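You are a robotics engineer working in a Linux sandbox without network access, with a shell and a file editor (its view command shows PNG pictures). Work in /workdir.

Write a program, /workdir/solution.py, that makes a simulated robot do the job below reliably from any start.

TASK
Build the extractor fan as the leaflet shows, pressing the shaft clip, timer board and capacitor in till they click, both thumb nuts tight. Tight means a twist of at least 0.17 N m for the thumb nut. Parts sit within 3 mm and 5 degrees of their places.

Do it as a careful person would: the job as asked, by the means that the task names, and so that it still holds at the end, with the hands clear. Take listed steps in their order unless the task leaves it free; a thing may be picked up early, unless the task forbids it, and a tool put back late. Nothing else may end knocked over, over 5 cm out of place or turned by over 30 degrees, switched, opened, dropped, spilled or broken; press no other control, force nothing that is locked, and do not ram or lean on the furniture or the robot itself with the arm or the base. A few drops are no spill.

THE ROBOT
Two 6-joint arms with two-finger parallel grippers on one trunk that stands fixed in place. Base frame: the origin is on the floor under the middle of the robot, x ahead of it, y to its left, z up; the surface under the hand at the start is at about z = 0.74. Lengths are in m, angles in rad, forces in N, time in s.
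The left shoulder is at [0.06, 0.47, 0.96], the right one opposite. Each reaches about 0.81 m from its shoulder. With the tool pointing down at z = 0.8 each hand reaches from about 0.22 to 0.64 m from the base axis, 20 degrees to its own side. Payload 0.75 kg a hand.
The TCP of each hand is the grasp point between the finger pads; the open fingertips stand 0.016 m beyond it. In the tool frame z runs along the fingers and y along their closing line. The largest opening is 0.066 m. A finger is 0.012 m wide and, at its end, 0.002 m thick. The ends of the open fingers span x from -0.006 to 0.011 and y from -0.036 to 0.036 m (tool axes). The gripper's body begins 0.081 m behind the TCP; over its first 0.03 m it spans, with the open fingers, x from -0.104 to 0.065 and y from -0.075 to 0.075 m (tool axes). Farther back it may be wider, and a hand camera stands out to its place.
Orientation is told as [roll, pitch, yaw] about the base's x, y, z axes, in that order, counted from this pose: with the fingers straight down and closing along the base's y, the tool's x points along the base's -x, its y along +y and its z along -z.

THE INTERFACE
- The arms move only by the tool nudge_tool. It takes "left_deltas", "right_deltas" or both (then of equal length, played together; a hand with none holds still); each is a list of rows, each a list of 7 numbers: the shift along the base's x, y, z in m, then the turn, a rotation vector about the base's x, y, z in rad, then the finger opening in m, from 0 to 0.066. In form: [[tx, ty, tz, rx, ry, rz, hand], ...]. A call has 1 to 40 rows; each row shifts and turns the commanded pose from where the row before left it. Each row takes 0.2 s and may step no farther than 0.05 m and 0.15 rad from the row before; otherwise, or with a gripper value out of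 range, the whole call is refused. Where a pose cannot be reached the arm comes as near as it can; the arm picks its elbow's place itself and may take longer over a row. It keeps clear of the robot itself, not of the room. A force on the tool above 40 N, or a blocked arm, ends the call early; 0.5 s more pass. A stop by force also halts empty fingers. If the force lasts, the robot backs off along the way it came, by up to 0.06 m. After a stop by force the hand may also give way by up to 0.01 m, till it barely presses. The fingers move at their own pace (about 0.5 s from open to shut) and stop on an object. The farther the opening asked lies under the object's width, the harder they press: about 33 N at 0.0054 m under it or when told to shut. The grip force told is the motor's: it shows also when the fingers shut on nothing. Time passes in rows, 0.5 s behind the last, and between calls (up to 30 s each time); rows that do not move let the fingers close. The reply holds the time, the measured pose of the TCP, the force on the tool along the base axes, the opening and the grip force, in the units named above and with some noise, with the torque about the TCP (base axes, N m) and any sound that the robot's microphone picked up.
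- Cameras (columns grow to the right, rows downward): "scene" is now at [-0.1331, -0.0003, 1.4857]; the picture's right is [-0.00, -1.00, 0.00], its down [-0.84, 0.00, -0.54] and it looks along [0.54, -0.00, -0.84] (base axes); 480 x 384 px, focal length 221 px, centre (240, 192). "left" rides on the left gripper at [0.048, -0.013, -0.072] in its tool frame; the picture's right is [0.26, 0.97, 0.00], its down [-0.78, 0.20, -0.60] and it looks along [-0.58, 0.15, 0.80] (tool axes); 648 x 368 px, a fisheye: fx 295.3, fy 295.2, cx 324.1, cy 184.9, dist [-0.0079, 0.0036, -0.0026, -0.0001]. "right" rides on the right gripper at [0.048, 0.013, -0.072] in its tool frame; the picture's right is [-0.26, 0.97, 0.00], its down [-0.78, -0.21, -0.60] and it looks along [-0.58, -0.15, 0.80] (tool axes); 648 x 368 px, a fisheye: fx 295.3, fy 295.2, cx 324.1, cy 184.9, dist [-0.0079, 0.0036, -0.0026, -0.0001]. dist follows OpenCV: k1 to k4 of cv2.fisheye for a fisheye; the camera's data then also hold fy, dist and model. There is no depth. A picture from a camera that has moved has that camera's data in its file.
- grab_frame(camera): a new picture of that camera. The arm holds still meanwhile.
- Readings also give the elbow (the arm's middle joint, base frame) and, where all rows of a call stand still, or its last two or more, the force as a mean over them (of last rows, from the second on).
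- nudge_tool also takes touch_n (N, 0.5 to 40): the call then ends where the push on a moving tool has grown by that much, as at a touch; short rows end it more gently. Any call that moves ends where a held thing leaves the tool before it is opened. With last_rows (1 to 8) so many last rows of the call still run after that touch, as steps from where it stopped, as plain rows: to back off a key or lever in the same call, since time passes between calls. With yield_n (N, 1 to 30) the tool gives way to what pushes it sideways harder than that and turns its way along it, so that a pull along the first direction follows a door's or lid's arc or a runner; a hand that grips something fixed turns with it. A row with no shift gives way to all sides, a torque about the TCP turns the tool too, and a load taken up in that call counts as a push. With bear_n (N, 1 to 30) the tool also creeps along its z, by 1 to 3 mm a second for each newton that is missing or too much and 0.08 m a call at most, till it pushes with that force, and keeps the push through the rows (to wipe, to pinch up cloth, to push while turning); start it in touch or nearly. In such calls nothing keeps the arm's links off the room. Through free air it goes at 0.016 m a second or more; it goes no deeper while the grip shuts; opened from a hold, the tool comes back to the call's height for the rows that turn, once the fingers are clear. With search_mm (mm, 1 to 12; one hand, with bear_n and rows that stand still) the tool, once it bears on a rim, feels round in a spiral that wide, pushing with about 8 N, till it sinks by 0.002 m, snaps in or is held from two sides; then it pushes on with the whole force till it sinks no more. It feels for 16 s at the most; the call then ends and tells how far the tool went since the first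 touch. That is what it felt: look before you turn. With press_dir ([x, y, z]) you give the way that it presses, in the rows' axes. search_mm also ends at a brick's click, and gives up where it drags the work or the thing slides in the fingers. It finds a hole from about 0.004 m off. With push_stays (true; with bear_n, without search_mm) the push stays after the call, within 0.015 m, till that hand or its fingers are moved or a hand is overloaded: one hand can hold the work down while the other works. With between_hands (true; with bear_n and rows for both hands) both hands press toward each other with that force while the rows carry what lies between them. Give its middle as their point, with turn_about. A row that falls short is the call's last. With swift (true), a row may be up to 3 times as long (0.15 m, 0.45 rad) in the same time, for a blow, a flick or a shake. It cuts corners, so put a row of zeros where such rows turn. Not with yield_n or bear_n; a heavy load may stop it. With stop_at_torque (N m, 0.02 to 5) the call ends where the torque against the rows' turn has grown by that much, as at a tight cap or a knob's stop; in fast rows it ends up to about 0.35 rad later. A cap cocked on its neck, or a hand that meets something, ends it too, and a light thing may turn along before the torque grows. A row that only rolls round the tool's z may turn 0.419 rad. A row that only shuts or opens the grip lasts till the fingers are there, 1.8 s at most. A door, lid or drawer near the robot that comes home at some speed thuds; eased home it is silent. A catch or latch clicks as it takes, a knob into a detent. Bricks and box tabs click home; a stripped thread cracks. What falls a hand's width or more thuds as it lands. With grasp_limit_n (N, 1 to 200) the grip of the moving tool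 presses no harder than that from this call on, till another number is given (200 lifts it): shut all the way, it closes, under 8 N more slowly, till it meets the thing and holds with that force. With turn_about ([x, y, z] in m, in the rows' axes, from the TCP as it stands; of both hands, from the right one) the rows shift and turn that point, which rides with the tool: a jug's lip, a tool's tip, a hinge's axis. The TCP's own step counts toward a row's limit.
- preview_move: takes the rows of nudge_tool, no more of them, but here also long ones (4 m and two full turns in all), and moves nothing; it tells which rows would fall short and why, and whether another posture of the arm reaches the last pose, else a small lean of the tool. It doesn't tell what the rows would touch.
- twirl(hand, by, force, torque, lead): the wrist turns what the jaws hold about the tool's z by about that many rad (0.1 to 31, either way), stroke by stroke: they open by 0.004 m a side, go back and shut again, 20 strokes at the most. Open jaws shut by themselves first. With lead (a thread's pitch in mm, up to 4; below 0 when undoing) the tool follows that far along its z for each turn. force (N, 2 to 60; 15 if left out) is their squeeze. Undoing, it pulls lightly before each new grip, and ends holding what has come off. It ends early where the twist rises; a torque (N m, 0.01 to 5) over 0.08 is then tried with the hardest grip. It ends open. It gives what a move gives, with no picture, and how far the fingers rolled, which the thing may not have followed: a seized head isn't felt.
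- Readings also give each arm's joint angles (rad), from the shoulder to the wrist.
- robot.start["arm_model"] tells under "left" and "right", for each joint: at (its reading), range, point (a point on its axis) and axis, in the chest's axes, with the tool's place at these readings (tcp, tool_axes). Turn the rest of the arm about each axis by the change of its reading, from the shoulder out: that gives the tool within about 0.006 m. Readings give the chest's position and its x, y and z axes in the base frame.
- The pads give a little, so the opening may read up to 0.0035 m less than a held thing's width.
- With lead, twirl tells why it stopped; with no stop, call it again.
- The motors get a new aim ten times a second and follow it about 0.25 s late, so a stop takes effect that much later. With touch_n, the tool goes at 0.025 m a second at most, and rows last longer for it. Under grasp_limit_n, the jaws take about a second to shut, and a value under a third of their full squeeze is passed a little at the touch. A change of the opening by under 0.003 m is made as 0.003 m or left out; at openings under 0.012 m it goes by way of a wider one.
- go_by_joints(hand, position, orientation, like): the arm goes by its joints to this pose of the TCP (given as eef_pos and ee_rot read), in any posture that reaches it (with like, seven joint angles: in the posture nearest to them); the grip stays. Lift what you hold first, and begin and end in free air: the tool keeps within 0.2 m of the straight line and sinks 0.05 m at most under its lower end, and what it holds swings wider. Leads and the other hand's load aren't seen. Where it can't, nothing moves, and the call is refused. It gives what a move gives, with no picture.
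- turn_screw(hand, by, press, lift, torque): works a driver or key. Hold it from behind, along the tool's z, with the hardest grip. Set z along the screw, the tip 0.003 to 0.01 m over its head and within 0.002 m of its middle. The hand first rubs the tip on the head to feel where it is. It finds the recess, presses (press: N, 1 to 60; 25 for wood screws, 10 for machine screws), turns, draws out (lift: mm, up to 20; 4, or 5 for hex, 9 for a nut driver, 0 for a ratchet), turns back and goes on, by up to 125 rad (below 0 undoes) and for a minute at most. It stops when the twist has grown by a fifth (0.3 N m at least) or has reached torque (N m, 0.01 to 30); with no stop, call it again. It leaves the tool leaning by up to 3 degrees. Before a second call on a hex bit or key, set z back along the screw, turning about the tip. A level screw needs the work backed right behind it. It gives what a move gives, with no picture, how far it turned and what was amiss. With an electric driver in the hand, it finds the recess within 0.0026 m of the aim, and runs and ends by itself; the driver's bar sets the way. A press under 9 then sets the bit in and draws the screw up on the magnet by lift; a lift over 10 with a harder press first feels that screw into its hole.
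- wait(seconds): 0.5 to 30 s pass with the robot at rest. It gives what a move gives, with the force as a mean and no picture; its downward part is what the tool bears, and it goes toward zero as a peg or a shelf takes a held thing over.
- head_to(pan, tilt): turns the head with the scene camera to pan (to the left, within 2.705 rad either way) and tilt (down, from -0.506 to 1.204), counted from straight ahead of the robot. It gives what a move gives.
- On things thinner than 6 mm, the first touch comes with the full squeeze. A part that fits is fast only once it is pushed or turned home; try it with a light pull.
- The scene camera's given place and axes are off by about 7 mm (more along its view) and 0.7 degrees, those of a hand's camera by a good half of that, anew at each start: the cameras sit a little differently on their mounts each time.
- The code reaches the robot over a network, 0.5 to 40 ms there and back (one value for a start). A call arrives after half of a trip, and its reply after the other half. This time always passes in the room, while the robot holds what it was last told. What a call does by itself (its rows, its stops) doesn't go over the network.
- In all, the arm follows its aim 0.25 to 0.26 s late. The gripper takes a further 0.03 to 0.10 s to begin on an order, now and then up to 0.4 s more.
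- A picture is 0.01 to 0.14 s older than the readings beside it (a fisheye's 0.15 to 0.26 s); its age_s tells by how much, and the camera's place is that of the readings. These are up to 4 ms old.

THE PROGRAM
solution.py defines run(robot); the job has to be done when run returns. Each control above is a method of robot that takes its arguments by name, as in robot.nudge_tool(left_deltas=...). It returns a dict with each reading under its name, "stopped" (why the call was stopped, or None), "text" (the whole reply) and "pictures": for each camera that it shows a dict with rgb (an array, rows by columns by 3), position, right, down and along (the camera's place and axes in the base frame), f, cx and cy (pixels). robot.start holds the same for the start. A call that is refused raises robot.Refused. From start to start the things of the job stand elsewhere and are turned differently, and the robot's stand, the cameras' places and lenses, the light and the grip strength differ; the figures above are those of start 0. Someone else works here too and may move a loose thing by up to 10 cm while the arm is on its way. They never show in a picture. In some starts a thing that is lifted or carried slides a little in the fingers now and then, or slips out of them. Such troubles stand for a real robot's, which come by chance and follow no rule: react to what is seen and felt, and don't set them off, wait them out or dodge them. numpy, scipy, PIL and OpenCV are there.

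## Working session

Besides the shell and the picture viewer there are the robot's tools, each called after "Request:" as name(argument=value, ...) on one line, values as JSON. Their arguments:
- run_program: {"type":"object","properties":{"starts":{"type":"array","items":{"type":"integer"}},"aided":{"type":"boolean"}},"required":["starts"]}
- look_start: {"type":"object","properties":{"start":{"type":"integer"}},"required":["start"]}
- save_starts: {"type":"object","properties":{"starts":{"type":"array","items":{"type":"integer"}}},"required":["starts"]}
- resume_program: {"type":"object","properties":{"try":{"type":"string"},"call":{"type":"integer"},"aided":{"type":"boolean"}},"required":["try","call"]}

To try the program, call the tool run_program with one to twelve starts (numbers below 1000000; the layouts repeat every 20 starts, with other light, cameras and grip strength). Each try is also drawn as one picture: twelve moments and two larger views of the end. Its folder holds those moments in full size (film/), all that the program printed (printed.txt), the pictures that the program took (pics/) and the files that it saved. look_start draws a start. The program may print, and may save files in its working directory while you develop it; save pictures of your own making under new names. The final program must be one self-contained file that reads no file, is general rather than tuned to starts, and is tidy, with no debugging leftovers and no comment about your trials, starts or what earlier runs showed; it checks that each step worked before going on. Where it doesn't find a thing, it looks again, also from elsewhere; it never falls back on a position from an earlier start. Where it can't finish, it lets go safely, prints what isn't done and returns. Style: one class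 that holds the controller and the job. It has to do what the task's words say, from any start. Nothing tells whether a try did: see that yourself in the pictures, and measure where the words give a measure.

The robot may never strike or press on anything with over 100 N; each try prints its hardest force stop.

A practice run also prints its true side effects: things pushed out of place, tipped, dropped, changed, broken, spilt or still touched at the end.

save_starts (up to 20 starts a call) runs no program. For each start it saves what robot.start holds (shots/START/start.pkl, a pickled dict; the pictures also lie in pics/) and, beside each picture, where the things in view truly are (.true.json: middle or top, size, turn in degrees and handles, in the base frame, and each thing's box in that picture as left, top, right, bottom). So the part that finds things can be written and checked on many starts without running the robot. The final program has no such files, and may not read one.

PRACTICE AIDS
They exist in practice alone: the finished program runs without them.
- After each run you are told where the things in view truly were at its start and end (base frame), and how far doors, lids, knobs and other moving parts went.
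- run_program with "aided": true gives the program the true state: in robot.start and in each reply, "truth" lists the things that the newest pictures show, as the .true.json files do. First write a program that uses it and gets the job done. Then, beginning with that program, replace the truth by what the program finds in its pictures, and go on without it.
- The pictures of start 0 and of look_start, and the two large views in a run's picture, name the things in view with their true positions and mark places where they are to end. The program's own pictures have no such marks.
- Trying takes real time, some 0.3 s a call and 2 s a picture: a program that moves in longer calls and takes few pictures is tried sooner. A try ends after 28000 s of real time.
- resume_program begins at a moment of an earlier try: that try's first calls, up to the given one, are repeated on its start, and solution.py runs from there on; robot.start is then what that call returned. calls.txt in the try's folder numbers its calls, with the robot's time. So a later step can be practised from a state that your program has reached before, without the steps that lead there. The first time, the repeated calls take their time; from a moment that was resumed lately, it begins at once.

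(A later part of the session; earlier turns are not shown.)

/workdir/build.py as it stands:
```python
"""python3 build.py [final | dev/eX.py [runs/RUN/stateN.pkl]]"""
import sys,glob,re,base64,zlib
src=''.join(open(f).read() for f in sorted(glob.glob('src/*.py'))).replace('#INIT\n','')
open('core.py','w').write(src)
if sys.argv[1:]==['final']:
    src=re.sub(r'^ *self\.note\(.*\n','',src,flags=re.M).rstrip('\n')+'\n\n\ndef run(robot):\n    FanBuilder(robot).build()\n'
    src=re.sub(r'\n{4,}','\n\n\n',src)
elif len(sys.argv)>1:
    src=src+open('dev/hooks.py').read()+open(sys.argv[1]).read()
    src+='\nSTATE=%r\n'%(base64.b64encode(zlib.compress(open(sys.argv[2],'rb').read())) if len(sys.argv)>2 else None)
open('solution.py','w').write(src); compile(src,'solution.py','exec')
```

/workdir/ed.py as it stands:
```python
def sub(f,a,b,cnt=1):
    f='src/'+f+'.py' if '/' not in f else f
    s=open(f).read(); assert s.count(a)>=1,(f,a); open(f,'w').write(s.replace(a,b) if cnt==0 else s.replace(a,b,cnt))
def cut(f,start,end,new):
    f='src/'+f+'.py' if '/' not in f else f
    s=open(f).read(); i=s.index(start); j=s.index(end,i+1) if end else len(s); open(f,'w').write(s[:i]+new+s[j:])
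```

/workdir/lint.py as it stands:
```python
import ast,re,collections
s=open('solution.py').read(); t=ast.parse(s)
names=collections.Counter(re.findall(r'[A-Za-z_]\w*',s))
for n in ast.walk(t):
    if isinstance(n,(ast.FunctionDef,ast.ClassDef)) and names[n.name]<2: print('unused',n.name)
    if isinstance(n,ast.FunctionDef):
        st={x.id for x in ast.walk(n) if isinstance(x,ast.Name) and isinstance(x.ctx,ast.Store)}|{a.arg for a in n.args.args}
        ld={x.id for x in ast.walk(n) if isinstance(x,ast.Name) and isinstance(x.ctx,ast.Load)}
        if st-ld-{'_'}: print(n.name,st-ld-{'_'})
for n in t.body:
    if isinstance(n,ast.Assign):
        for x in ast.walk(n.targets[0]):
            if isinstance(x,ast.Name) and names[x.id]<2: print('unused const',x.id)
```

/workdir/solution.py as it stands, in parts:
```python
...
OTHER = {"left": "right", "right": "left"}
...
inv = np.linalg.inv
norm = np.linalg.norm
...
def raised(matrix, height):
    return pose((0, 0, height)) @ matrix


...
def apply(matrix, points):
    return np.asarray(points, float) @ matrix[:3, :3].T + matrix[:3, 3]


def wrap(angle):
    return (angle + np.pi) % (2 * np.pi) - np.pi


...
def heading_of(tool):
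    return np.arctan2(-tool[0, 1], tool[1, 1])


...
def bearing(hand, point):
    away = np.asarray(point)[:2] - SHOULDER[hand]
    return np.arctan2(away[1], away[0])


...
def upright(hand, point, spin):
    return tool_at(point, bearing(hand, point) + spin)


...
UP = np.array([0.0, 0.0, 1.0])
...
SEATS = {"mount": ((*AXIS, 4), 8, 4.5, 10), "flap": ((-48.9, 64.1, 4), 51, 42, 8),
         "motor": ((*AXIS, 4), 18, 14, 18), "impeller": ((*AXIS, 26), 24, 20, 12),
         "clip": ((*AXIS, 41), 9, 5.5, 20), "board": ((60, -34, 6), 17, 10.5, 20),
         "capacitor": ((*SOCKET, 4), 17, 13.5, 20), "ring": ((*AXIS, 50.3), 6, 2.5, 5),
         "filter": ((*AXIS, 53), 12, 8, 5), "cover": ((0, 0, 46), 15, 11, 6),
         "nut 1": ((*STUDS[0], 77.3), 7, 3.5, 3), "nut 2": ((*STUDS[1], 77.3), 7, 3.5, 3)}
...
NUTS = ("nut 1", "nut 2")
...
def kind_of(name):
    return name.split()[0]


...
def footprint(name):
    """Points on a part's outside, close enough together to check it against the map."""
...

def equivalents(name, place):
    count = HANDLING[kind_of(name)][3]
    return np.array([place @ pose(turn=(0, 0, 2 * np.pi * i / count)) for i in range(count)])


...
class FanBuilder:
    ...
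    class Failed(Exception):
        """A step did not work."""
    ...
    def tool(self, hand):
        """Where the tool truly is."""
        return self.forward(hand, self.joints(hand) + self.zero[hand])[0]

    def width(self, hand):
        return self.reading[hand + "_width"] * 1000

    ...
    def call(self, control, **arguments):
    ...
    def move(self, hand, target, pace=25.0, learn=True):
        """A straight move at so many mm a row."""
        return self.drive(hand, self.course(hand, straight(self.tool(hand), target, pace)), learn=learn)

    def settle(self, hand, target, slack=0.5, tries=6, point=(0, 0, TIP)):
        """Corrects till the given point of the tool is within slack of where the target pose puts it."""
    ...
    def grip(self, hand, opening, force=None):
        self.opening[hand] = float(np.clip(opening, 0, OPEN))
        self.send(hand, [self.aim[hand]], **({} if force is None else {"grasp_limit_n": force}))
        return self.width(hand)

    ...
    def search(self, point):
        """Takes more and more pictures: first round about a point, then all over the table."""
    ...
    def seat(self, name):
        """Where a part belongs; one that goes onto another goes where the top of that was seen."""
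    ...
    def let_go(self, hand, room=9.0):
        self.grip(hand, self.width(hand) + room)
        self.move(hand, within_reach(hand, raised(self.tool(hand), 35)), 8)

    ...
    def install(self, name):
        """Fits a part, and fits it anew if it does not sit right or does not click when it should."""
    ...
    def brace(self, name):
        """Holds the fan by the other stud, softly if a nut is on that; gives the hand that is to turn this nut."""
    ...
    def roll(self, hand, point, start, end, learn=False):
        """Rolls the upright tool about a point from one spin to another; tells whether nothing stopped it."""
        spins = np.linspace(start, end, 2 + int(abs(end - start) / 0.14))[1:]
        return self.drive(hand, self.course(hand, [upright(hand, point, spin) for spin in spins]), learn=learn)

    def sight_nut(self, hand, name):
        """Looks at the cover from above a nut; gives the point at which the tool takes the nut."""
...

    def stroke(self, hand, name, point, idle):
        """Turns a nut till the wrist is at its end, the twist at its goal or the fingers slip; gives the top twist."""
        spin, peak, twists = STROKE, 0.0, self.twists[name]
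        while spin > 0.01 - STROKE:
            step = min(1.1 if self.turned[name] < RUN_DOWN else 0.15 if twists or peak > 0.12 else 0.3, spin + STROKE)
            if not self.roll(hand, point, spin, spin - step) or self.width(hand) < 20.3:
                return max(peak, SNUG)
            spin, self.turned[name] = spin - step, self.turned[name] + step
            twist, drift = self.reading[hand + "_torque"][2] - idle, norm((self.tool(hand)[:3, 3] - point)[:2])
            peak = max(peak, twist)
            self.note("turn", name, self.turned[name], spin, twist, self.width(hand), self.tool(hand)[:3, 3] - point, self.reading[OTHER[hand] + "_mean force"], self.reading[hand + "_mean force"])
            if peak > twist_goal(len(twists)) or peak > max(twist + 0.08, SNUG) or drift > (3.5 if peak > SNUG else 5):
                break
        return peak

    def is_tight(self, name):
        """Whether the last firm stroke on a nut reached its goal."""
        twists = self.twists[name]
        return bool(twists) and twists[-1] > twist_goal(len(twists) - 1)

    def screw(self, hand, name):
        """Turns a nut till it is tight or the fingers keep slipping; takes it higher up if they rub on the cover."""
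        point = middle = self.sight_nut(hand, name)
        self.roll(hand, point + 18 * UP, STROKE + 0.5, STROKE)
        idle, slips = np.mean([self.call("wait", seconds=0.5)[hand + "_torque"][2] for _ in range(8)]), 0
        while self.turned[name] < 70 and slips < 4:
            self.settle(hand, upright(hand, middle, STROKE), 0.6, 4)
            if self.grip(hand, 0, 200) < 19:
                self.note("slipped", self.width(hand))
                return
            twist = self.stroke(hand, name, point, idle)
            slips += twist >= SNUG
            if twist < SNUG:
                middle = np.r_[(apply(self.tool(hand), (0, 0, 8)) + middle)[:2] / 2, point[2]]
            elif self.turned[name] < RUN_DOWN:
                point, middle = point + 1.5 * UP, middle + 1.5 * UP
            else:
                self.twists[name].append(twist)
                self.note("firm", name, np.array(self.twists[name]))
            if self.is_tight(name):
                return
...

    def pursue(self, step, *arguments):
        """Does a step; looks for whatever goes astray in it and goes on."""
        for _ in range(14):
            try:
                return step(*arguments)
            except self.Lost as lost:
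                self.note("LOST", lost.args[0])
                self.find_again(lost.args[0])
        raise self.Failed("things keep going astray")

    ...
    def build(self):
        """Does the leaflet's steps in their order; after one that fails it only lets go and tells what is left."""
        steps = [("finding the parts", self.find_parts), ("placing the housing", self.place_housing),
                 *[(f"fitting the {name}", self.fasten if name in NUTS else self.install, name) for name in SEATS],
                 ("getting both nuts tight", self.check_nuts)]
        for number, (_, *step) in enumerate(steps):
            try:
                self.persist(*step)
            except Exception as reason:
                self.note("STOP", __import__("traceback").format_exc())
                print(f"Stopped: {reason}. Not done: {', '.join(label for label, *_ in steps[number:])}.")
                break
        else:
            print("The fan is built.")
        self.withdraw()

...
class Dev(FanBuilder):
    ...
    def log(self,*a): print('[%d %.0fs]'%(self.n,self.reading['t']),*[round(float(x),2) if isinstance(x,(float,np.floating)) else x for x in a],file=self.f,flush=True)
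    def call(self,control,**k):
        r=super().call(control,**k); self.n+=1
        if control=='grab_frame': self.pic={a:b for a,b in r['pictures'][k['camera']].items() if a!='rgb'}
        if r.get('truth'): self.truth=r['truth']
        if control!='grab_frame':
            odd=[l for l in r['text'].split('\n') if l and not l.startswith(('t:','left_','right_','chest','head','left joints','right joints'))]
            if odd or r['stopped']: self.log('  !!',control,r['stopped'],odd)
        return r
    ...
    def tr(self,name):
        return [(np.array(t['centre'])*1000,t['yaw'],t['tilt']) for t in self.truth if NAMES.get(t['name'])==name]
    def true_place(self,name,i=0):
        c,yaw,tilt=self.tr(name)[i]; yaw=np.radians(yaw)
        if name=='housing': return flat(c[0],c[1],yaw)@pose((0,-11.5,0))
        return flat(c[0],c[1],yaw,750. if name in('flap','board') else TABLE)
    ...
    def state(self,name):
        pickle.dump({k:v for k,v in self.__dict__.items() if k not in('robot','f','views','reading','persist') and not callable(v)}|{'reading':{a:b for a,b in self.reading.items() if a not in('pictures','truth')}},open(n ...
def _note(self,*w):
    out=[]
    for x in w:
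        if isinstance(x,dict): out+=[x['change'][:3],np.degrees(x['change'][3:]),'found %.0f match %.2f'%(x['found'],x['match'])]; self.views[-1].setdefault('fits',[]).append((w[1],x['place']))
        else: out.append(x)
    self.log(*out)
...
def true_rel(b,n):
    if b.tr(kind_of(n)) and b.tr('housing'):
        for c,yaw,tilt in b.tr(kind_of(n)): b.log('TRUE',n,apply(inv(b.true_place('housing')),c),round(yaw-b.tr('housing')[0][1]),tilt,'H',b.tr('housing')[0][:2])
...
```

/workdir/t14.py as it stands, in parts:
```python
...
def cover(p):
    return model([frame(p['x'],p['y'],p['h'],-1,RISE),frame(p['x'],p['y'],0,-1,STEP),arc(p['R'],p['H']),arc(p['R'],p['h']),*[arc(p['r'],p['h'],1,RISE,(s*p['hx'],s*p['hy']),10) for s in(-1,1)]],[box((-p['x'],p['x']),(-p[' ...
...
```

```bash
cd /workdir; awk '/===== fasten/{c++} c==3' runs/057_start1009/out.txt | grep -E "turn|   T|slipped|brace|!!" | python3 -c "
import sys,re
L=sys.stdin.read().split('\n'); 
for a,b in zip(L,L[1:]):
    if ' turn nut' in a: print(re.sub(r' \d+s\] turn nut \d','',a)[:150], b.split()[-2:])
    elif '   T' not in a: print(a[:150])
" | head -90
```

```text
[835 1491s] brace left 0.12 0.4 23.6 [-0.17  0.32 -2.3 ]
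[854 40.0 1.9 0.07 22.0 [-0.18  0.14  0.33] [-0.02, 0.57, 8.84] [-0.42, -2.04, -0.04] ['258', '110']
[855 40.3 1.6 0.13 22.0 [0.02 0.14 0.34] [0.25, 0.46, 8.3] [-1.08, -2.39, 2.8] ['241', '110']
[856 40.45 1.45 0.16 22.0 [0.12 0.14 0.24] [0.38, 0.33, 8.36] [-1.37, -2.54, 3.12] ['232', '110']
[857 40.6 1.3 0.2 22.0 [0.12 0.14 0.24] [0.3, 0.4, 9.11] [-0.87, -1.63, 1.7] ['224', '110']
[858 40.75 1.15 0.17 22.0 [0.12 0.14 0.24] [0.48, 0.18, 8.96] [-1.43, -1.44, 1.93] ['215', '110']
[859 40.9 1.0 0.2 22.0 [0.13 0.14 0.24] [0.07, 0.96, 8.74] [-1.61, -2.31, 0.29] ['206', '110']
[860 41.05 0.85 0.24 22.0 [0.   0.15 0.23] [0.92, 0.86, 8.71] [-2.0, -2.4, 1.32] ['198', '110']
[861 41.2 0.7 0.3 22.0 [-0.    0.25  0.23] [0.72, -0.09, 8.62] [-1.57, -0.92, 0.82] ['190', '110']
[862 41.35 0.55 0.2 22.0 [0.   0.25 0.03] [0.87, -0.48, 8.34] [-0.58, -0.83, 4.79] ['181', '110']
[870 41.5 2.05 0.11 22.6 [-1.49  0.33  0.12] [-0.25, -0.85, 6.99] [-1.77, -0.54, -0.2] ['181', '110']
[871 41.65 1.9 0.18 21.8 [ 0.12 -0.15  0.13] [0.31, 0.02, 7.92] [-0.41, -0.61, -0.67] ['181', '110']
[872 41.8 1.75 0.27 22.0 [ 0.94 -0.76 -0.17] [1.24, -0.25, 8.26] [1.3, -0.42, 3.5] ['180', '110']
[873 41.95 1.6 0.03 21.9 [ 1.45 -2.15  0.02] [0.28, 0.74, 8.86] [0.95, -2.5, -1.22] ['179', '110']
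[881 42.1 2.05 0.0 22.3 [ 0.84 -0.55 -0.16] [-0.1, 0.3, 8.36] [2.76, 1.69, -0.59] ['179', '110']
[882 42.25 1.9 0.11 21.8 [ 0.73 -1.15  0.02] [-0.01, -0.5, 8.12] [-0.5, -1.23, -0.67] ['180', '111']
[883 42.4 1.75 0.24 21.8 [ 0.54 -1.26 -0.08] [0.49, 1.03, 8.49] [1.01, -2.01, 1.55] ['180', '111']
[884 42.55 1.6 0.09 21.7 [ 1.95 -2.44 -0.08] [-0.57, 1.24, 9.91] [0.52, -3.52, 1.93] ['179', '110']
[893 42.7 2.05 0.06 22.4 [ 0.53 -0.56 -0.08] [0.78, -0.3, 7.6] [1.56, 0.85, 0.24] ['179', '111']
[894 42.85 1.9 0.13 21.8 [ 1.35 -1.55 -0.17] [0.3, 0.42, 8.86] [1.6, -1.23, 1.08] ['179', '111']
[895 43.0 1.75 0.22 21.8 [ 0.95 -1.45 -0.17] [0.01, 1.52, 9.02] [-0.27, -2.66, 0.2] ['179', '111']
[896 43.15 1.6 0.09 21.5 [ 2.67 -2.55 -0.18] [0.08, 1.78, 9.32] [-0.43, -3.91, -0.31] ['178', '110']
[915 1612s] brace left 0.13 0.4 23.8 [-0.71  0.39 -1.92]
[932 43.3 2.05 -0.0 22.6 [ 0.05 -0.48  0.03] [-0.46, 0.32, 7.1] [-0.74, -0.77, -0.13] ['179', '111']
[933 43.45 1.9 0.15 21.9 [ 1.36 -1.37  0.04] [-0.21, 1.36, 8.5] [-0.34, -3.06, 1.77] ['179', '111']
[934 43.6 1.75 0.21 21.9 [ 0.54 -0.96  0.13] [-0.34, 1.61, 8.65] [-1.72, -3.24, 0.24] ['178', '111']
[935 43.75 1.6 0.02 21.7 [ 2.46 -1.96  0.14] [-0.59, 1.86, 9.73] [-0.93, -4.51, 2.32] ['177', '110']
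[942 43.9 2.05 -0.02 22.1 [ 1.56 -1.17  0.13] [-0.84, 0.46, 7.87] [0.78, -0.24, 1.5] ['178', '111']
[943 44.05 1.9 0.17 21.6 [ 2.27 -2.16  0.33] [-0.38, 1.61, 8.7] [2.42, -1.71, 2.46] ['178', '111']
[944 44.2 1.75 0.17 21.1 [ 3.61 -3.56  0.23] [-0.73, 1.98, 9.77] [0.84, -3.78, 1.33] ['177', '111']
[953 44.35 2.05 0.14 22.3 [ 0.75 -0.67  0.04] [-0.91, 1.58, 8.83] [1.44, -0.81, 0.4] ['172', '111']
[954 44.5 1.9 0.09 21.5 [ 2.28 -2.27  0.23] [-0.74, 2.13, 9.18] [-0.37, -3.44, 0.17] ['171', '111']
[955 44.65 1.75 0.13 21.3 [ 3.5  -3.07  0.14] [-0.71, 2.5, 9.3] [0.5, -4.71, 3.62] ['171', '111']
[965 44.8 2.05 0.1 22.0 [-0.16 -0.28  0.03] [-1.66, 1.96, 8.62] [-1.38, -2.44, 0.01] ['163', '111']
[966 44.95 1.9 0.1 22.0 [ 0.32 -0.36  0.03] [-0.82, 2.89, 10.27] [-0.22, -2.41, 0.04] ['155', '111']
[967 45.1 1.75 0.12 21.6 [ 1.67 -1.47  0.04] [-0.93, 1.87, 9.44] [-0.34, -1.97, -0.21] ['153', '111']
[989 1726s] brace left 0.13 0.4 23.6 [ 0.58  0.04 -2.29]
[1008 45.25 2.05 0.08 21.9 [2.58 0.45 1.4 ] [-0.02, -0.72, 7.45] [2.69, 1.21, 3.68] ['153', '111']
[1009 45.4 1.9 0.07 21.9 [0.87 0.54 1.49] [-0.46, 0.6, 8.56] [0.71, -1.1, 3.31] ['151', '111']
[1010 45.55 1.75 0.12 21.9 [0.77 0.33 1.36] [-0.43, 0.97, 8.78] [-1.53, -3.11, 1.51] ['144', '111']
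[1011 45.7 1.6 0.1 22.0 [0.67 0.04 1.18] [-0.47, -0.79, 6.98] [-0.12, -1.14, 8.17] ['137', '111']
[1012 45.85 1.45 0.16 22.2 [ 1.28 -0.76  0.96] [-0.31, 1.22, 9.21] [-1.16, -3.72, 2.2] ['134', '111']
[1013 46.0 1.3 0.0 21.5 [ 1.32 -2.57  0.93] [-0.27, 1.57, 8.92] [-1.48, -5.6, 4.11] ['134', '111']
[1022 46.15 2.05 0.15 22.0 [-1.52 -0.47 -0.57] [-0.15, 0.49, 7.35] [1.33, 2.04, -1.38] ['127', '111']
[1023 46.3 1.9 0.16 22.4 [-0.82 -0.87 -0.17] [-0.17, 0.98, 8.73] [-1.86, -2.84, -1.31] ['125', '111']
[1024 46.45 1.75 -0.02 21.8 [ 1.54 -2.07 -0.35] [-0.3, 1.37, 8.57] [-1.23, -3.62, 3.23] ['124', '110']
[1030 46.6 2.05 0.1 21.8 [-0.53 -0.06 -0.97] [-1.0, -0.18, 7.58] [-0.16, 0.45, -3.11] ['124', '111']
[1031 46.75 1.9 0.1 22.0 [-0.21 -1.26 -1.18] [-0.68, 1.09, 8.45] [0.53, -0.4, -2.68] ['122', '111']
[1041 46.9 2.05 0.1 21.8 [ 1.89 -1.26 -0.16] [-0.61, 1.43, 8.57] [-0.23, -2.4, 1.73] ['121', '111']
[1042 47.05 1.9 0.04 21.3 [ 1.82 -1.96 -0.23] [-0.95, 1.11, 9.36] [2.91, 0.39, 0.2] ['121', '111']
[1068 1844s] brace left 0.13 0.4 23.6 [ 0.45  0.01 -0.25]
[1085 47.2 2.05 0.11 21.8 [ 0.49 -0.32 -0.02] [0.29, 0.23, 5.44] [2.12, 1.51, -0.19] ['120', '111']
[1086 47.35 1.9 0.12 21.9 [-0.31 -0.73 -0.05] [0.08, 0.89, 6.36] [-1.66, -2.79, 0.03] ['120', '111']
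[1087 47.5 1.75 0.02 21.6 [ 0.61 -2.01 -0.03] [-0.39, 0.95, 7.08] [0.99, -0.97, 0.47] ['119', '111']
[1097 47.65 2.05 0.11 21.5 [ 1.21 -1.72 -0.25] [-0.51, 1.43, 7.65] [1.29, -1.28, 0.71] ['118', '111']
[1098 47.8 1.9 0.08 20.8 [ 1.84 -3.12  0.06] [-0.64, 1.5, 7.83] [2.9, -0.4, -0.07] ['117', '111']
[1099 1888s]   !! nudge_tool stopped in row 4 (right hand): the held thing left the tool; the commanded pose is now the measured one ['stopped in row 
[1107 1899s] slipped 17.9
```

```bash
cd /workdir && grep -h "heard" runs/05[3-7]_*/out.txt | sed 's/.*heard/heard/' | cut -c1-60 | sed 's/[0-9.]\+/N/g' | sort | uniq -c | sort -rn | head
```

```text
     33 heard: snap']
      1 heard: thud', 'stopped in row N (right hand): the held thing
```

```bash
cd /workdir && grep -n "def look_from" -A22 src/dd_survey.py; grep -n "twists\|twist_goal\|SNUG\|TIGHT\|self.turned" src/*.py | grep -v "^src/f_job"; cat t94.py; python3 t94.py 053; cat ed.py
```

```text
17:    def look_from(self, hand, tool):
18-        """A picture from this pose, or from higher up where the open fingers would come too near something."""
19-        room = headroom(widened(self.heights(), 8), apply(tool, finger_skin(OPEN)))
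20-        self.park(OTHER[hand])
21-        self.travel(hand, within_reach(hand, raised(tool, max(16 - room, 0))))
22-        if not self.held[hand] and self.opening[hand] < OPEN:
23-            self.grip(hand, OPEN)
24-        return self.look(hand)
25-
26-    def survey(self, hand, turn=0.0):
27-        """Pictures of one side of the table."""
28-        side = 1 if hand == "left" else -1
29-        return [self.look_from(hand, within_reach(hand, tool_at((x, side * y, 1040), turn, lean)))
30-                for x, y, lean in SURVEY]
31-
32-    def study_housing(self, hand, sides):
33-        """Calibrates an arm by looking at the housing from several sides."""
34-        been = []
35-        for turn, lean in sides:
36-            tool = self.vantage(hand, self.where["housing"][:3, 3] + (0, 0, 40), turn, lean, 210)
37-            if tool is None or any(np.allclose(tool, other) for other in been):
38-                continue
39-            been.append(tool)
src/cc_parts.py:41:# The nuts: twists (N m), the wrist's roll to either side and the turn before which none can be home (rad), then the
src/cc_parts.py:43:TIGHT, SNUG, STROKE, RUN_DOWN, PITCH, THREAD, ROUND_NUT = 0.2, 0.15, 2.2, 34.0, 0.8, 5.0, 42.0
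src/cc_parts.py:137:def twist_goal(count):
src/cc_parts.py:139:    return TIGHT + 0.22 * 0.6 ** count
src/d_robot.py:29:        self.turned = dict.fromkeys(NUTS, 0.0)
src/d_robot.py:30:        self.twists = {name: [] for name in NUTS}
src/e_handle.py:17:        point[2] -= min(self.turned.get(name, 0) * PITCH / (2 * np.pi), THREAD)
import re,sys,glob,subprocess
rows={tuple(l.split()[:2]):l.split()[3] for l in subprocess.run('python3 nuts.py '+' '.join(sys.argv[1:]),shell=True,capture_output=True,text=True).stdout.splitlines()}
for pre in sys.argv[1:]:
 for r in sorted(glob.glob(f'runs/{pre}_*')):
  L=open(f'{r}/out.txt').read()
  E=[(m[0],int(m[4])) for m in re.findall(r'TRUE nut (\d) \[ *(\S+) +(\S+) +(\S+) *\] (\S+)',L) if abs(float(m[1])-75)<3 and abs(float(m[2])-60)<3]
  C=re.findall(r'TRUE cover (\[.*?\] \S+ \S+)',L)
  if len(E)>1: print(r[5:],rows.get((r[5:],'1')),rows.get((r[5:],'2')),'nut1 loosened by',(E[-1][1]-E[0][1]+180)%360-180,C[-1:] )
053_start1002 -5 10 nut1 loosened by 4 []
053_start1006 -3 -2 nut1 loosened by 5 []
053_start1009 1 26 nut1 loosened by 5 []
053_start1010 -7 8 nut1 loosened by -3 []
053_start1014 12 97 nut1 loosened by 3 []
053_start120 -5 96 nut1 loosened by -7 []
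053_start129 1 -3 nut1 loosened by 5 []
053_start136 -1 13 nut1 loosened by 5 []
def sub(f,a,b,cnt=1):
    f='src/'+f+'.py' if '/' not in f else f
    s=open(f).read(); assert s.count(a)>=1,(f,a); open(f,'w').write(s.replace(a,b) if cnt==0 else s.replace(a,b,cnt))
def cut(f,start,end,new):
    f='src/'+f+'.py' if '/' not in f else f
    s=open(f).read(); i=s.index(start); j=s.index(end,i+1) if end else len(s); open(f,'w').write(s[:i]+new+s[j:])
```

```bash
cd /workdir && cat > t100.py <<'EOF'
"simulate the stop rule on logged first firm strokes"
import re,sys,glob,numpy as np
for pre in sys.argv[1:]:
  for r in sorted(glob.glob('runs/'+pre+'_*')):
    for i,part in enumerate(open(r+'/out.txt').read().split('===== fasten ')[1:4]):
        T=[[float(x) for x in m] for m in re.findall(r'turn nut \d (\S+) (\S+) (\S+) (\S+) \[ *(\S+) +(\S+)',part)]
        felt=[]; st=[0]; last=None; why='log ends'; ls=9
        for t,s,w,wd,x,y in T:
            step=0.3 if last is None else t-last; last=t
            if s>ls: st=[0]
            ls=s
            if t<35.3: continue
            felt+=[w]*(2 if step>0.25 else 1); st.append(w); firm=max(st)>0.15
            if np.mean(st[-2:])>0.28: why='goal'; break
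            if firm and w<max(st)-0.13: why='drop'; break
            if firm and np.hypot(x,y)>3.5: why='drift'; break
        if felt: print(r[5:],'ABC'[i],why,'loaded',sum(np.array(felt[-12:])>0.1),'peak',max(felt),' '.join('%d'%round(100*f) for f in felt[-14:]))
EOF
python3 t100.py 053 055 056 057 | sort -k5,5n -s
```

```text
053_start1006 A log ends loaded 3 peak 0.33 1 5 5 3 3 5 5 2 2 3 3 23 23 33
053_start1009 B log ends loaded 4 peak 0.3 -3 -3 4 4 7 7 6 6 5 5 17 17 23 30
053_start1010 A log ends loaded 6 peak 0.29 5 1 1 9 9 9 9 15 15 11 1 14 12 29
053_start1010 B log ends loaded 3 peak 0.28 1 6 6 1 1 4 4 4 4 7 7 19 19 28
053_start1014 B log ends loaded 12 peak 0.25 4 4 14 14 14 13 19 21 22 22 22 25 21 18
053_start120 A log ends loaded 2 peak 0.29 4 4 4 4 1 1 4 4 3 3 9 9 29 29
053_start120 B log ends loaded 10 peak 0.25 7 7 9 9 11 11 16 16 16 18 23 21 25 25
053_start129 A log ends loaded 3 peak 0.29 -1 0 0 2 2 -1 -1 2 2 8 8 15 15 29
053_start129 B log ends loaded 4 peak 0.34 1 1 3 3 3 3 4 4 1 1 17 17 17 34
055_start1009 B log ends loaded 11 peak 0.28 8 18 21 23 19 28 24 27 25 27 23 9 25 28
056_start1019 B log ends loaded 2 peak 0.25 14 -1 10 3 5 13 14 4 9 -2 8 9 -4 7
057_start1002 C log ends loaded 11 peak 0.3 16 19 18 25 24 30 18 17 10 19 29 27 20 29
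057_start1009 B log ends loaded 12 peak 0.28 16 20 18 19 20 26 18 28 27 27 21 15 21 25
055_start1010 A drop loaded 1 peak 0.16 5 -4 -4 0 -1 5 4 4 -3 0 6 8 16 -2
053_start1002 A drop loaded 3 peak 0.2 -1 -1 0 0 -3 -3 3 3 4 4 18 18 20 5
055_start1002 A drop loaded 3 peak 0.26 2 2 7 7 2 2 4 4 8 8 26 26 21 4
056_start1028 A drop loaded 3 peak 0.29 5 5 3 3 2 2 2 2 9 9 29 29 26 10
053_start1002 B drop loaded 4 peak 0.23 3 5 5 3 3 7 7 8 8 23 23 21 21 8
053_start1006 B drop loaded 4 peak 0.25 6 2 2 3 3 1 1 4 4 25 25 25 21 -1
053_start1009 A goal loaded 4 peak 0.31 5 5 6 6 -2 -2 1 1 3 3 21 21 27 31
053_start136 A goal loaded 4 peak 0.32 1 1 5 5 4 4 5 5 1 1 14 14 25 32
053_start136 B goal loaded 4 peak 0.32 4 4 4 4 4 4 3 3 6 6 18 18 27 32
055_start1014 A goal loaded 4 peak 0.32 4 4 6 6 6 6 3 3 9 9 20 20 32 32
056_start1007 A drop loaded 4 peak 0.28 4 6 6 5 5 7 7 3 3 17 17 28 25 10
056_start1018 A drop loaded 4 peak 0.25 1 3 3 5 5 5 5 5 5 18 18 25 22 1
057_start1002 A drop loaded 4 peak 0.17 3 -2 -2 3 3 0 0 3 3 11 11 17 17 3
057_start1006 A goal loaded 4 peak 0.3 8 8 0 0 8 8 0 0 4 4 20 20 30 30
057_start120 A drop loaded 4 peak 0.3 3 3 3 0 0 -2 -2 3 3 16 16 22 30 -6
053_start1014 A drop loaded 5 peak 0.26 4 5 5 5 5 5 5 20 20 26 18 2 18 -13
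055_start1009 A goal loaded 5 peak 0.37 2 2 0 0 4 4 7 7 15 15 1 18 33 37
055_start129 A goal loaded 5 peak 0.33 -3 2 2 -1 -1 0 0 5 5 16 16 23 33 25
055_start136 A goal loaded 5 peak 0.34 0 2 2 3 3 -2 -2 0 0 14 14 19 30 34
056_start1012 A goal loaded 5 peak 0.32 4 4 4 3 3 5 5 3 3 17 17 24 32 29
056_start1019 A drop loaded 5 peak 0.32 4 0 0 5 5 4 4 3 3 19 19 23 32 14
056_start1025 A goal loaded 5 peak 0.35 1 1 1 4 4 2 2 4 4 13 13 16 25 35
056_start1030 A drop loaded 5 peak 0.25 4 4 5 5 2 2 7 7 21 21 25 25 24 5
056_start1034 A goal loaded 5 peak 0.31 5 2 2 2 2 0 0 7 7 18 18 24 31 26
057_start1009 A goal loaded 5 peak 0.34 -2 4 4 2 2 3 3 9 9 16 16 22 34 26
055_start1006 A drift loaded 6 peak 0.31 7 7 2 2 5 5 4 4 13 13 22 23 31 18
055_start120 A drift loaded 6 peak 0.27 4 4 5 5 7 7 4 4 18 18 25 19 21 27
056_start1013 A drop loaded 6 peak 0.29 -2 -2 1 1 -1 -1 5 5 25 25 29 20 26 11
056_start1016 A drop loaded 6 peak 0.3 6 7 7 6 6 10 10 24 24 26 22 30 23 6
056_start1030 B drop loaded 9 peak 0.22 10 10 8 8 11 11 18 18 17 16 22 20 22 8
055_start1002 B drop loaded 10 peak 0.19 2 10 10 13 13 15 15 17 18 17 19 19 16 1
055_start1010 B drop loaded 10 peak 0.22 7 7 11 11 18 18 10 15 15 20 22 21 20 0
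055_start1014 B drop loaded 10 peak 0.28 16 19 28 28 24 22 19 16 22 16 10 14 25 -5
055_start120 B goal loaded 10 peak 0.31 7 15 15 17 20 17 31 25 24 8 8 16 29 30
055_start136 B drop loaded 10 peak 0.31 15 15 21 20 22 12 -11 24 23 27 25 31 25 10
056_start1013 B drop loaded 10 peak 0.29 15 15 20 18 17 16 26 16 11 8 27 26 29 3
056_start1034 B drop loaded 10 peak 0.29 3 3 5 5 14 14 18 19 22 23 23 22 29 14
057_start1002 B drop loaded 10 peak 0.27 9 9 13 13 10 16 18 19 21 24 25 27 22 3
055_start1006 B goal loaded 11 peak 0.3 5 11 14 15 17 24 23 18 15 -2 22 26 28 30
056_start1016 B goal loaded 11 peak 0.32 13 12 18 20 17 19 22 32 22 13 -1 27 27 30
057_start1006 C drop loaded 11 peak 0.27 10 10 15 15 22 18 20 26 24 27 27 27 21 10
057_start1009 C drop loaded 11 peak 0.3 7 13 13 16 20 17 20 24 30 20 11 18 27 3
057_start120 C drop loaded 11 peak 0.27 10 21 21 18 22 11 27 23 16 13 11 25 26 5
055_start129 B goal loaded 12 peak 0.32 7 12 12 12 12 15 15 17 18 21 24 26 25 32
056_start1007 B goal loaded 12 peak 0.3 11 11 12 12 13 14 18 21 24 22 24 26 28 30
056_start1012 B goal loaded 12 peak 0.29 6 6 11 11 16 16 24 13 17 21 19 28 28 29
056_start1018 B drop loaded 12 peak 0.29 16 14 16 19 20 23 24 24 28 18 29 25 23 12
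056_start1025 B goal loaded 12 peak 0.31 11 11 15 15 13 20 19 26 20 24 21 20 26 31
056_start1028 B drift loaded 12 peak 0.28 6 6 15 15 17 19 15 18 18 24 18 25 27 28
057_start1006 B goal loaded 12 peak 0.36 14 14 13 18 22 17 23 21 22 18 29 25 26 36
057_start120 B goal loaded 12 peak 0.29 9 9 15 15 13 18 20 18 27 25 29 26 29 29
```

```bash
cd /workdir && cp -r src src_057 && cat > /tmp/ed1.py <<'EOF'
from ed import *
cut('f_job','    def stroke(self','    def pursue(self','''    def stroke(self, hand, name, point, idle):
        """Turns a nut till the wrist is at its end or the nut stops; gives the twists felt and whether it stopped."""
        spin, twists = STROKE, [0.0]
        while spin > 0.01 - STROKE:
            step = min(1.1 if self.turned[name] < RUN_DOWN else 0.15, spin + STROKE)
            if not self.roll(hand, point, spin, spin - step) or self.width(hand) < 20.3:
                return twists, True
            spin, self.turned[name] = spin - step, self.turned[name] + step
            twists.append(self.reading[hand + "_torque"][2] - idle)
            firm, drift = max(twists) > SNUG, norm((self.tool(hand)[:3, 3] - point)[:2])
            self.note("turn", name, self.turned[name], spin, twists[-1], self.width(hand), self.tool(hand)[:3, 3] - point, self.reading[OTHER[hand] + "_mean force"], self.reading[hand + "_mean force"])
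            slipped = firm and (twists[-1] < max(twists) - 0.13 or drift > 3.5)
            if slipped or drift > 5 or np.mean(twists[-2:]) > UTMOST:
                return twists, firm
        return twists, False

    def screw(self, hand, name):
        """Turns a nut till it has stopped twice; takes it higher up if the fingers rub on the cover."""
        point = middle = self.sight_nut(hand, name)
        self.roll(hand, point + 18 * UP, STROKE + 0.5, STROKE)
        idle = np.mean([self.call("wait", seconds=0.5)[hand + "_torque"][2] for _ in range(8)])
        felt, rubs, enough = [], 0, len(self.stops[name]) + 2
        while self.turned[name] < 70 and rubs < 4:
            self.settle(hand, upright(hand, middle, STROKE), 0.6, 4)
            if self.grip(hand, 0, 200) < 19:
                self.note("slipped", self.width(hand))
                return
            twists, stopped = self.stroke(hand, name, point, idle)
            felt += twists
            if not stopped:
                middle = np.r_[(apply(self.tool(hand), (0, 0, 8)) + middle)[:2] / 2, point[2]]
            elif self.turned[name] < RUN_DOWN:
                point, middle, rubs = point + 1.5 * UP, middle + 1.5 * UP, rubs + 1
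            else:
                self.stops[name].append((max(felt[-12:]), sum(twist > LOADED for twist in felt[-12:]) >= 8))
                self.note("firm", name, np.array(felt[-12:]), self.stops[name][-1][1])
                felt = []
            if len(self.stops[name]) == enough or self.is_tight(name):
                return
            self.grip(hand, ROUND_NUT)
            self.move(hand, raised(self.tool(hand), 9), 3)
            self.roll(hand, middle + 9 * UP, wrap(heading_of(self.tool(hand)) - bearing(hand, point)), STROKE, True)

    def is_tight(self, name):
        """Whether a nut took the twist after a good turn under load and stopped once more, or took it four times."""
        stops = self.stops[name]
        held = sum(twist >= TIGHT for twist, _ in stops)
        return held >= (1 if any(drawn for _, drawn in stops[:-1]) else 4)

    def turn_nut(self, name):
        """Screws a nut on while the other hand holds the fan."""
        hand = self.brace(name)
        try:
            self.screw(hand, name)
        finally:
            for each in (hand, OTHER[hand]):
                self.let_go(each, 14)
            self.where[name] = self.seat(name)
        self.note("tightened", name, np.array(self.stops[name]).ravel(), self.is_tight(name))

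    def fit_nut(self, name):
        """Puts a thumb nut on its stud and runs it down; whatever twist the other took before no longer counts."""
        self.stops = {each: [] for each in NUTS}
        for _ in range(4):
            self.install(name)
            self.turn_nut(name)
            if self.stops[name]:
                return
        raise self.Failed(f"{name} does not run down its stud")

    def tighten_nuts(self):
        """Goes round the nuts till both are tight."""
        for name in NUTS * 3:
            if not self.is_tight(name):
                self.turn_nut(name)
        for name in NUTS:
            if not self.is_tight(name):
                raise self.Failed(f"{name} did not take a twist of {TIGHT} N m")

''')
sub('f_job','self.fasten if name in NUTS','self.fit_nut if name in NUTS')
sub('f_job','("getting both nuts tight", self.check_nuts)','("getting both nuts tight", self.tighten_nuts)')
sub('d_robot','self.twists = {name: [] for name in NUTS}','self.stops = {name: [] for name in NUTS}')
cut('cc_parts','# The nuts: twists','PECKS =','''# Twists on a nut (N m): where it counts as loaded, as snug and as tight, and where to leave off.
LOADED, SNUG, TIGHT, UTMOST = 0.1, 0.15, 0.19, 0.28
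# The wrist's roll to either side and the turn before which no nut can be down (rad), the thread's pitch and length,
# and the fingers' opening round a nut.
STROKE, RUN_DOWN, PITCH, THREAD, ROUND_NUT = 2.2, 34.0, 0.8, 5.0, 42.0
''')
cut('cc_parts','def twist_goal','def equivalents','')
EOF
PYTHONPATH=. python3 /tmp/ed1.py && cat > dev/full.py <<'EOF'
def ang(b,n):
    if b.tr('nut') and b.tr('housing'):
        for c,yaw,tilt in b.tr('nut'):
            p=apply(inv(b.true_place('housing')),c)
            if norm(p[:2]-SEATS[n][0][:2])<5: return round(yaw-b.tr('housing')[0][1])%360
def watch(b):
    def note(*w):
        _note(b,*w)
        if w[0]=='turn' and (w[2]>36.9 or w[2]<1.2): b.log('   T',w[1],'%.2f %.2f'%(w[2],w[4]),ang(b,'nut 1'),ang(b,'nut 2'))
        if w[0] in('firm','tightened','brace'): b.log('   T',w[0],ang(b,'nut 1'),ang(b,'nut 2'))
    b.note=note
def experiment(b):
    """whole job with truth logging where available"""
    persist=b.persist; watch(b)
    def p(step,*a):
        b.log('=====',step.__name__,*a); b.state(f'state{b.n}.pkl')
        try: persist(step,*a)
        except b.Failed as e: b.log('FAILED',e); raise
        if a: true_rel(b,a[0])
        if step.__name__=='tighten_nuts': true_rel(b,'nut 1'); true_rel(b,'cover')
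        if a and a[0]=='filter':
            for n in ('mount','flap','motor','impeller','clip','board','capacitor','ring'): true_rel(b,n)
        if step.__name__=='find_parts' and b.truth:
            T={}
            for v in b.views:
                b.truth=v['truth']
                for n in b.where:
                    if b.tr(kind_of(n)): T[n]=min([(round(norm(apply(b.where[n],footprint(n).mean(0))[:2]-c[:2]))) for c,_,_ in b.tr(kind_of(n))]+[T.get(n,999)])
            b.log('errors',T)
    b.persist=p
    b.build()
EOF
cat > t99.py <<'EOF'
"twist and true nut angles per pass (dev/full.py)"
import re,sys,glob
for r in sorted(glob.glob('runs/'+sys.argv[1]+'_*')):
    print(r); out=[]
    for l in open(r+'/out.txt'):
        m=re.search(r'   T nut (\d) (\S+) (\S+) (\S+) (\S+)',l)
        if m: k=int(m[1]); out.append('%d@%s'%(round(float(m[3])*100),m[3+k]))
        m=re.search(r'   T (firm|tightened|brace) (\S+) (\S+)',l)
        if m: out.append('|' if m[1]=='firm' else '[%s %s %s]'%(m[1][0],m[2],m[3]))
        if 'crack' in l: out.append('CRACK')
        if '] tightened' in l: res=l.split('tightened')[1].strip()
        if m and m[1]=='tightened': print('  ',res,out[0],' '.join(out[1:][-int((sys.argv+[20])[2]):])); out=[]
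EOF
python3 build.py final && python3 lint.py; awk 'length>120' solution.py; python3 build.py dev/full.py; cat sm.py
```

```text
unused __init__
"python3 sm.py RUNPREFIX... : summary of runs"
import sys,glob,re,numpy as np
EXP={'mount':(-22,0,12.6),'flap':(-48.9,64.1,35),'motor':(-22,0,27),'impeller':(-22,0,36),'clip':(-22,0,47.6),'board':(65.5,-34,35),'capacitor':(60,26,31),'ring':(-22,0,57.3),'filter':(-22,0,60),'cover':(0,0,66.3)}
def nums(s): return [float(x) for x in re.findall(r'-?(?:\d+\.?\d*(?:e-?\d+)?|inf)',s)]
def one(d):
    L=open(d+'/out.txt').read().split('\n'); out=[]; step=''; T={}; info={}; hy={'left':[],'right':[]}; hand='left'; tw={}
    for l in L:
        m=re.match(r'\[(\d+) (\d+)s\] +(.*)',l)
        if not m:
            if l.strip(): out.append('   '+l[:170])
            continue
        n,t,s=m.groups(); w=s.split()
        if w[0]=='=====': step=' '.join(w[2:]) or w[1]
        elif w[0]=='TRUE' and w[1] in EXP:
            x=nums(s); e=np.array(x[:3])-EXP[w[1]]; T[w[1]]=(np.linalg.norm(e),x[4],x[3])
        elif w[0]=='errors' and max(nums(re.sub(r'nut \d','',s)))>10: out.append(s)
        elif w[0]=='stand': out.append(f'[{n}] '+s[:s.rindex('[')])
        elif w[0]=='route':
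            hand='left' if ' left ' in s else 'right'
            if w[-1]=='False': info.setdefault(step,[]).append('relay')
        elif w[0]=='hold' and 'hold' not in prev and 'grip' in prev: hy[hand].append(nums(s[s.index('['):])[1])
        elif w[0] in('LOST','FAILED','no','NOT','SLID','slipped') or s.startswith('found again'): out.append(f'[{n}] {step}: {s[:110]}')
        elif w[0]=='!!' and not s.endswith("None ['heard: snap']"): out.append(f'[{n}] {step}: {s[:130]}')
        elif w[0]=='inserted' and np.any(nums(s[s.index('['):])[:2]): info.setdefault(step,[]).append('peck')
        elif w[0] in('pressed','tamped'): info.setdefault(step,[]).append(w[0][0]+'%.0f'%nums(re.sub(r'nut \d','',s))[0]+('*' if 'snap' in s or 'True' in s else ''))
        elif w[0]=='inhand':
            x=nums(re.sub(r'nut \d','',s)); e=np.array(x[3:6])
            if (abs(e[2])>2.2 or abs(x[1]-x[2])>3.5) and w[1]!='housing': info.setdefault(step,[]).append('E%.0f/%.0f'%(e[2],x[2]-x[1]))
        elif w[0]=='seated':
            x=nums(re.sub(r'nut \d','',s))
            if np.linalg.norm(x[:3])>3 or x[3]>4: info.setdefault(step,[]).append('S%.0f/%.0f'%(np.linalg.norm(x[:3]),x[3]))
        elif w[0]=='misfit':
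            v=nums(re.sub(r'nut \d','',s))[0]
            if v>0.9: info.setdefault(step,[]).append('M%.1f'%v)
        elif w[0]=='tightened': info.setdefault(step,[]).append('T'+w[-1]+'@%.0f'%tw.get(step,0))
        elif w[0]=='turn': tw[step]=float(w[3])
        elif w[0]=='cpu': out.append(f'{n} calls {t}s cpu {w[1]}')
        if w[0] in('grip','hold','route'): prev=w[0]
    seen={}
    for o in out: seen.setdefault(re.sub(r'[-\d.]+','',o),[]).append(o)
    out=[v[0]+(f' x{len(v)}' if len(v)>1 else '') for v in seen.values()][:14]
    info={k:[x for x in v if x!='peck']+([f"peck{v.count('peck')}"] if 'peck' in v else []) for k,v in info.items()}
    print('##',d.split('/')[-1]); print(*out,sep='\n')
    print(' '.join(f"{k[:4] if k[:3]!='nut' else k}:{','.join(v)}" for k,v in info.items()))
    print('true',' '.join(f"{k[:4]} {v[0]:.1f}/{v[1]:.0f}"+(f'/yaw{v[2]:.0f}' if k in('flap','board') and abs((v[2]+180)%360-180)>2 else '') for k,v in T.items() if v[0]>1.7 or v[1]>1 or k in('flap','board') and abs((v[2]+180)%360-180)>2),'| holdy',*[f'{np.median(v):.1f}' for v in hy.values() if v])
for a in sys.argv[1:]:
    for d in sorted(glob.glob(f'runs/{a}*')): one(d)
```

```bash
cd /workdir && ls pics | head -40; ls runs | head -20; cat show.py; cat dv.py | head -40
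```

```text
a.png
all_scene.png
b.png
c.png
m.png
m1.png
m2.png
002_start1
003_start18
004_start19
005_start12
005_start16
005_start17
006_start16
007_start1
007_start12
007_start16
007_start19
008_start12
008_start16
008_start19
009_start16
010_start12
010_start16
011_start12
012_start12
013_start12
import sys,cv2,numpy as np
# usage: show.py out scale cols rot files...
out,sc,cols,rot=sys.argv[1],float(sys.argv[2]),int(sys.argv[3]),int(sys.argv[4])
ims=[]
for f in sys.argv[5:]:
    crop=None
    if ':' in f: f,c=f.split(':'); crop=[int(x) for x in c.split(',')]
    im=cv2.imread(f)
    if crop: im=im[crop[1]:crop[3],crop[0]:crop[2]]
    if rot: im=im[::-1,::-1]
    im=cv2.resize(np.ascontiguousarray(im),None,fx=sc,fy=sc,interpolation=cv2.INTER_CUBIC if sc>1 else cv2.INTER_AREA)
    cv2.putText(im,f.split('/')[-1][:-4],(3,12),0,0.45,(0,255,255),1)
    ims.append(im)
h=max(i.shape[0] for i in ims);w=max(i.shape[1] for i in ims)
ims=[cv2.copyMakeBorder(i,0,h-i.shape[0],0,w-i.shape[1],0) for i in ims]
while len(ims)%cols: ims.append(ims[0]*0)
cv2.imwrite(out,np.vstack([np.hstack(ims[i:i+cols]) for i in range(0,len(ims),cols)]))
"dev helpers for offline work"
import pickle,sys,json,glob,cv2,numpy as np
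from core import *
import core
np.set_printoptions(precision=2,suppress=True,linewidth=200)
class FakeRobot:
    def __init__(s,start): s.start=pickle.load(open(f'shots/{start%20}/start.pkl','rb'))
def load(run):
    d=pickle.load(open(f'runs/{run}/views.pkl','rb'))
    for f in sorted(glob.glob(f'runs/{run}/views[23].pkl')): d['views']+=pickle.load(open(f,'rb'))
    b=FanBuilder(FakeRobot(int(run.split('start')[1])))
    b.chain=d['chain']; b.mount=d['mount']; b.zero=d['zero']; b.mount_error=d['merr']
    for v in d['views']:
        v['rgb']=cv2.imdecode(v['jpg'],1); v['fingers']=fingers(v['width'])
    return b,d['views']
def feat(v):
    if 'features' not in v: v['features']=features(v['rgb']); v['tints'],v['shown']=tints(v)
    return v
def overlay(v,items,scale=2,crop=None,blockers=()):
    im=cv2.resize(v['rgb'][...,::-1],None,fx=scale,fy=scale,interpolation=cv2.INTER_CUBIC)
    allp=[]
    for k,(shape,place) in enumerate(items):
        e=visible_edges(v,shape,place,blockers)
        p=project(v['lens'],apply(inv(v['camera']),e[:,:3])); allp.append(p)
        for u in (p+0.5)*scale-0.5: cv2.circle(im,(int(u[0]*16),int(u[1]*16)),12,[(0,0,255),(0,255,0),(255,0,255)][k%3],-1,cv2.LINE_AA,4)
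    if crop is not None:
        c=np.vstack(allp).mean(0)*scale if crop is not None and len(np.vstack(allp)) else np.array([324,184])*scale
        im=cv2.getRectSubPix(im,(crop[0],crop[1]),(float(c[0]),float(c[1])))
    return im[::-1,::-1]
def montage(ims,cols,name='pics/m.png'):
    h=max(i.shape[0] for i in ims); w=max(i.shape[1] for i in ims)
    rows=(len(ims)+cols-1)//cols; M=np.zeros((rows*h,cols*w,3),np.uint8)
    for k,i in enumerate(ims): M[k//cols*h:k//cols*h+i.shape[0],k%cols*w:k%cols*w+i.shape[1]]=i
    cv2.imwrite(name,M)
def ortho(v,T,z,xr,yr,s=4,grid=10):
    xs=np.arange(xr[0],xr[1],1/s); ys=np.arange(yr[1],yr[0],-1/s); X,Y=np.meshgrid(xs,ys)
    P=apply(inv(v['camera'])@T,np.dstack([X,Y,np.full_like(X,z)]).reshape(-1,3)); u=project(v['lens'],P).reshape(X.shape+(2,)).astype(np.float32)
    im=cv2.remap(v['rgb'][...,::-1].copy(),u,None,cv2.INTER_CUBIC)
    if grid:
        for x in range(int(np.ceil(xr[0]/grid))*grid,int(xr[1]),grid):
```

```bash
cd /workdir && ls runs/002_start1 runs/002_start1/pics runs/003_start18 runs/003_start18/pics | head -70; sed -n 1,200p src/b_shapes.py | grep -n -i -A12 "cover" | head -60
```

```text
runs/002_start1:
pics

runs/002_start1/pics:
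000_scene.png

runs/003_start18:
calls.txt
film.png
log.pkl
printed.txt
solution.py
120:    "cover": model([frame(92.8, 77.8, 26.3, -1, RISE, 4), *[arc(2.8, 26.3, 1, RISE, stud, 10) for stud in STUDS],
121-                    *[line((a + 2, y, 26.3), (b - 2, y, 26.3), (0, 1.8, 0), SLOT, 8) for a, b, y in SLOTS],
122-                    *[line((x, y - 1, 26.3), (x, y + 1, 26.3), (side, 0, 0), RISE)
123-                      for a, b, y in SLOTS for x, side in ((a, -1), (b, 1))]],
124-                   [box((-93, 93), (-78, 78), (0, 26.3)), drum(17.2, 0, 41)]),
125-    "holder": model([frame(40, 45, 10)], [box((-40, 40), (-45, 45), (0, 10)), box((-19, 19), (-30, -15), (0, 24)),
126-                                          box((-19, 19), (15, 32), (0, 24))]),
127-}
128-# Bare metal mirrors the table where it is upright, so other edges of it show once it has tipped over.
129-TIPPED_SHAPES = {
130-    **SHAPES,
131-    "motor": model([arc(18.1, z) for z in (0.7, 6.8, 13.9, 20.4)], SHAPES["motor"]["solids"],
132-                   SHAPES["motor"]["drums"], fuzz=1.0),ls: cannot access 'runs/003_start18/pics': No such file or directory
```

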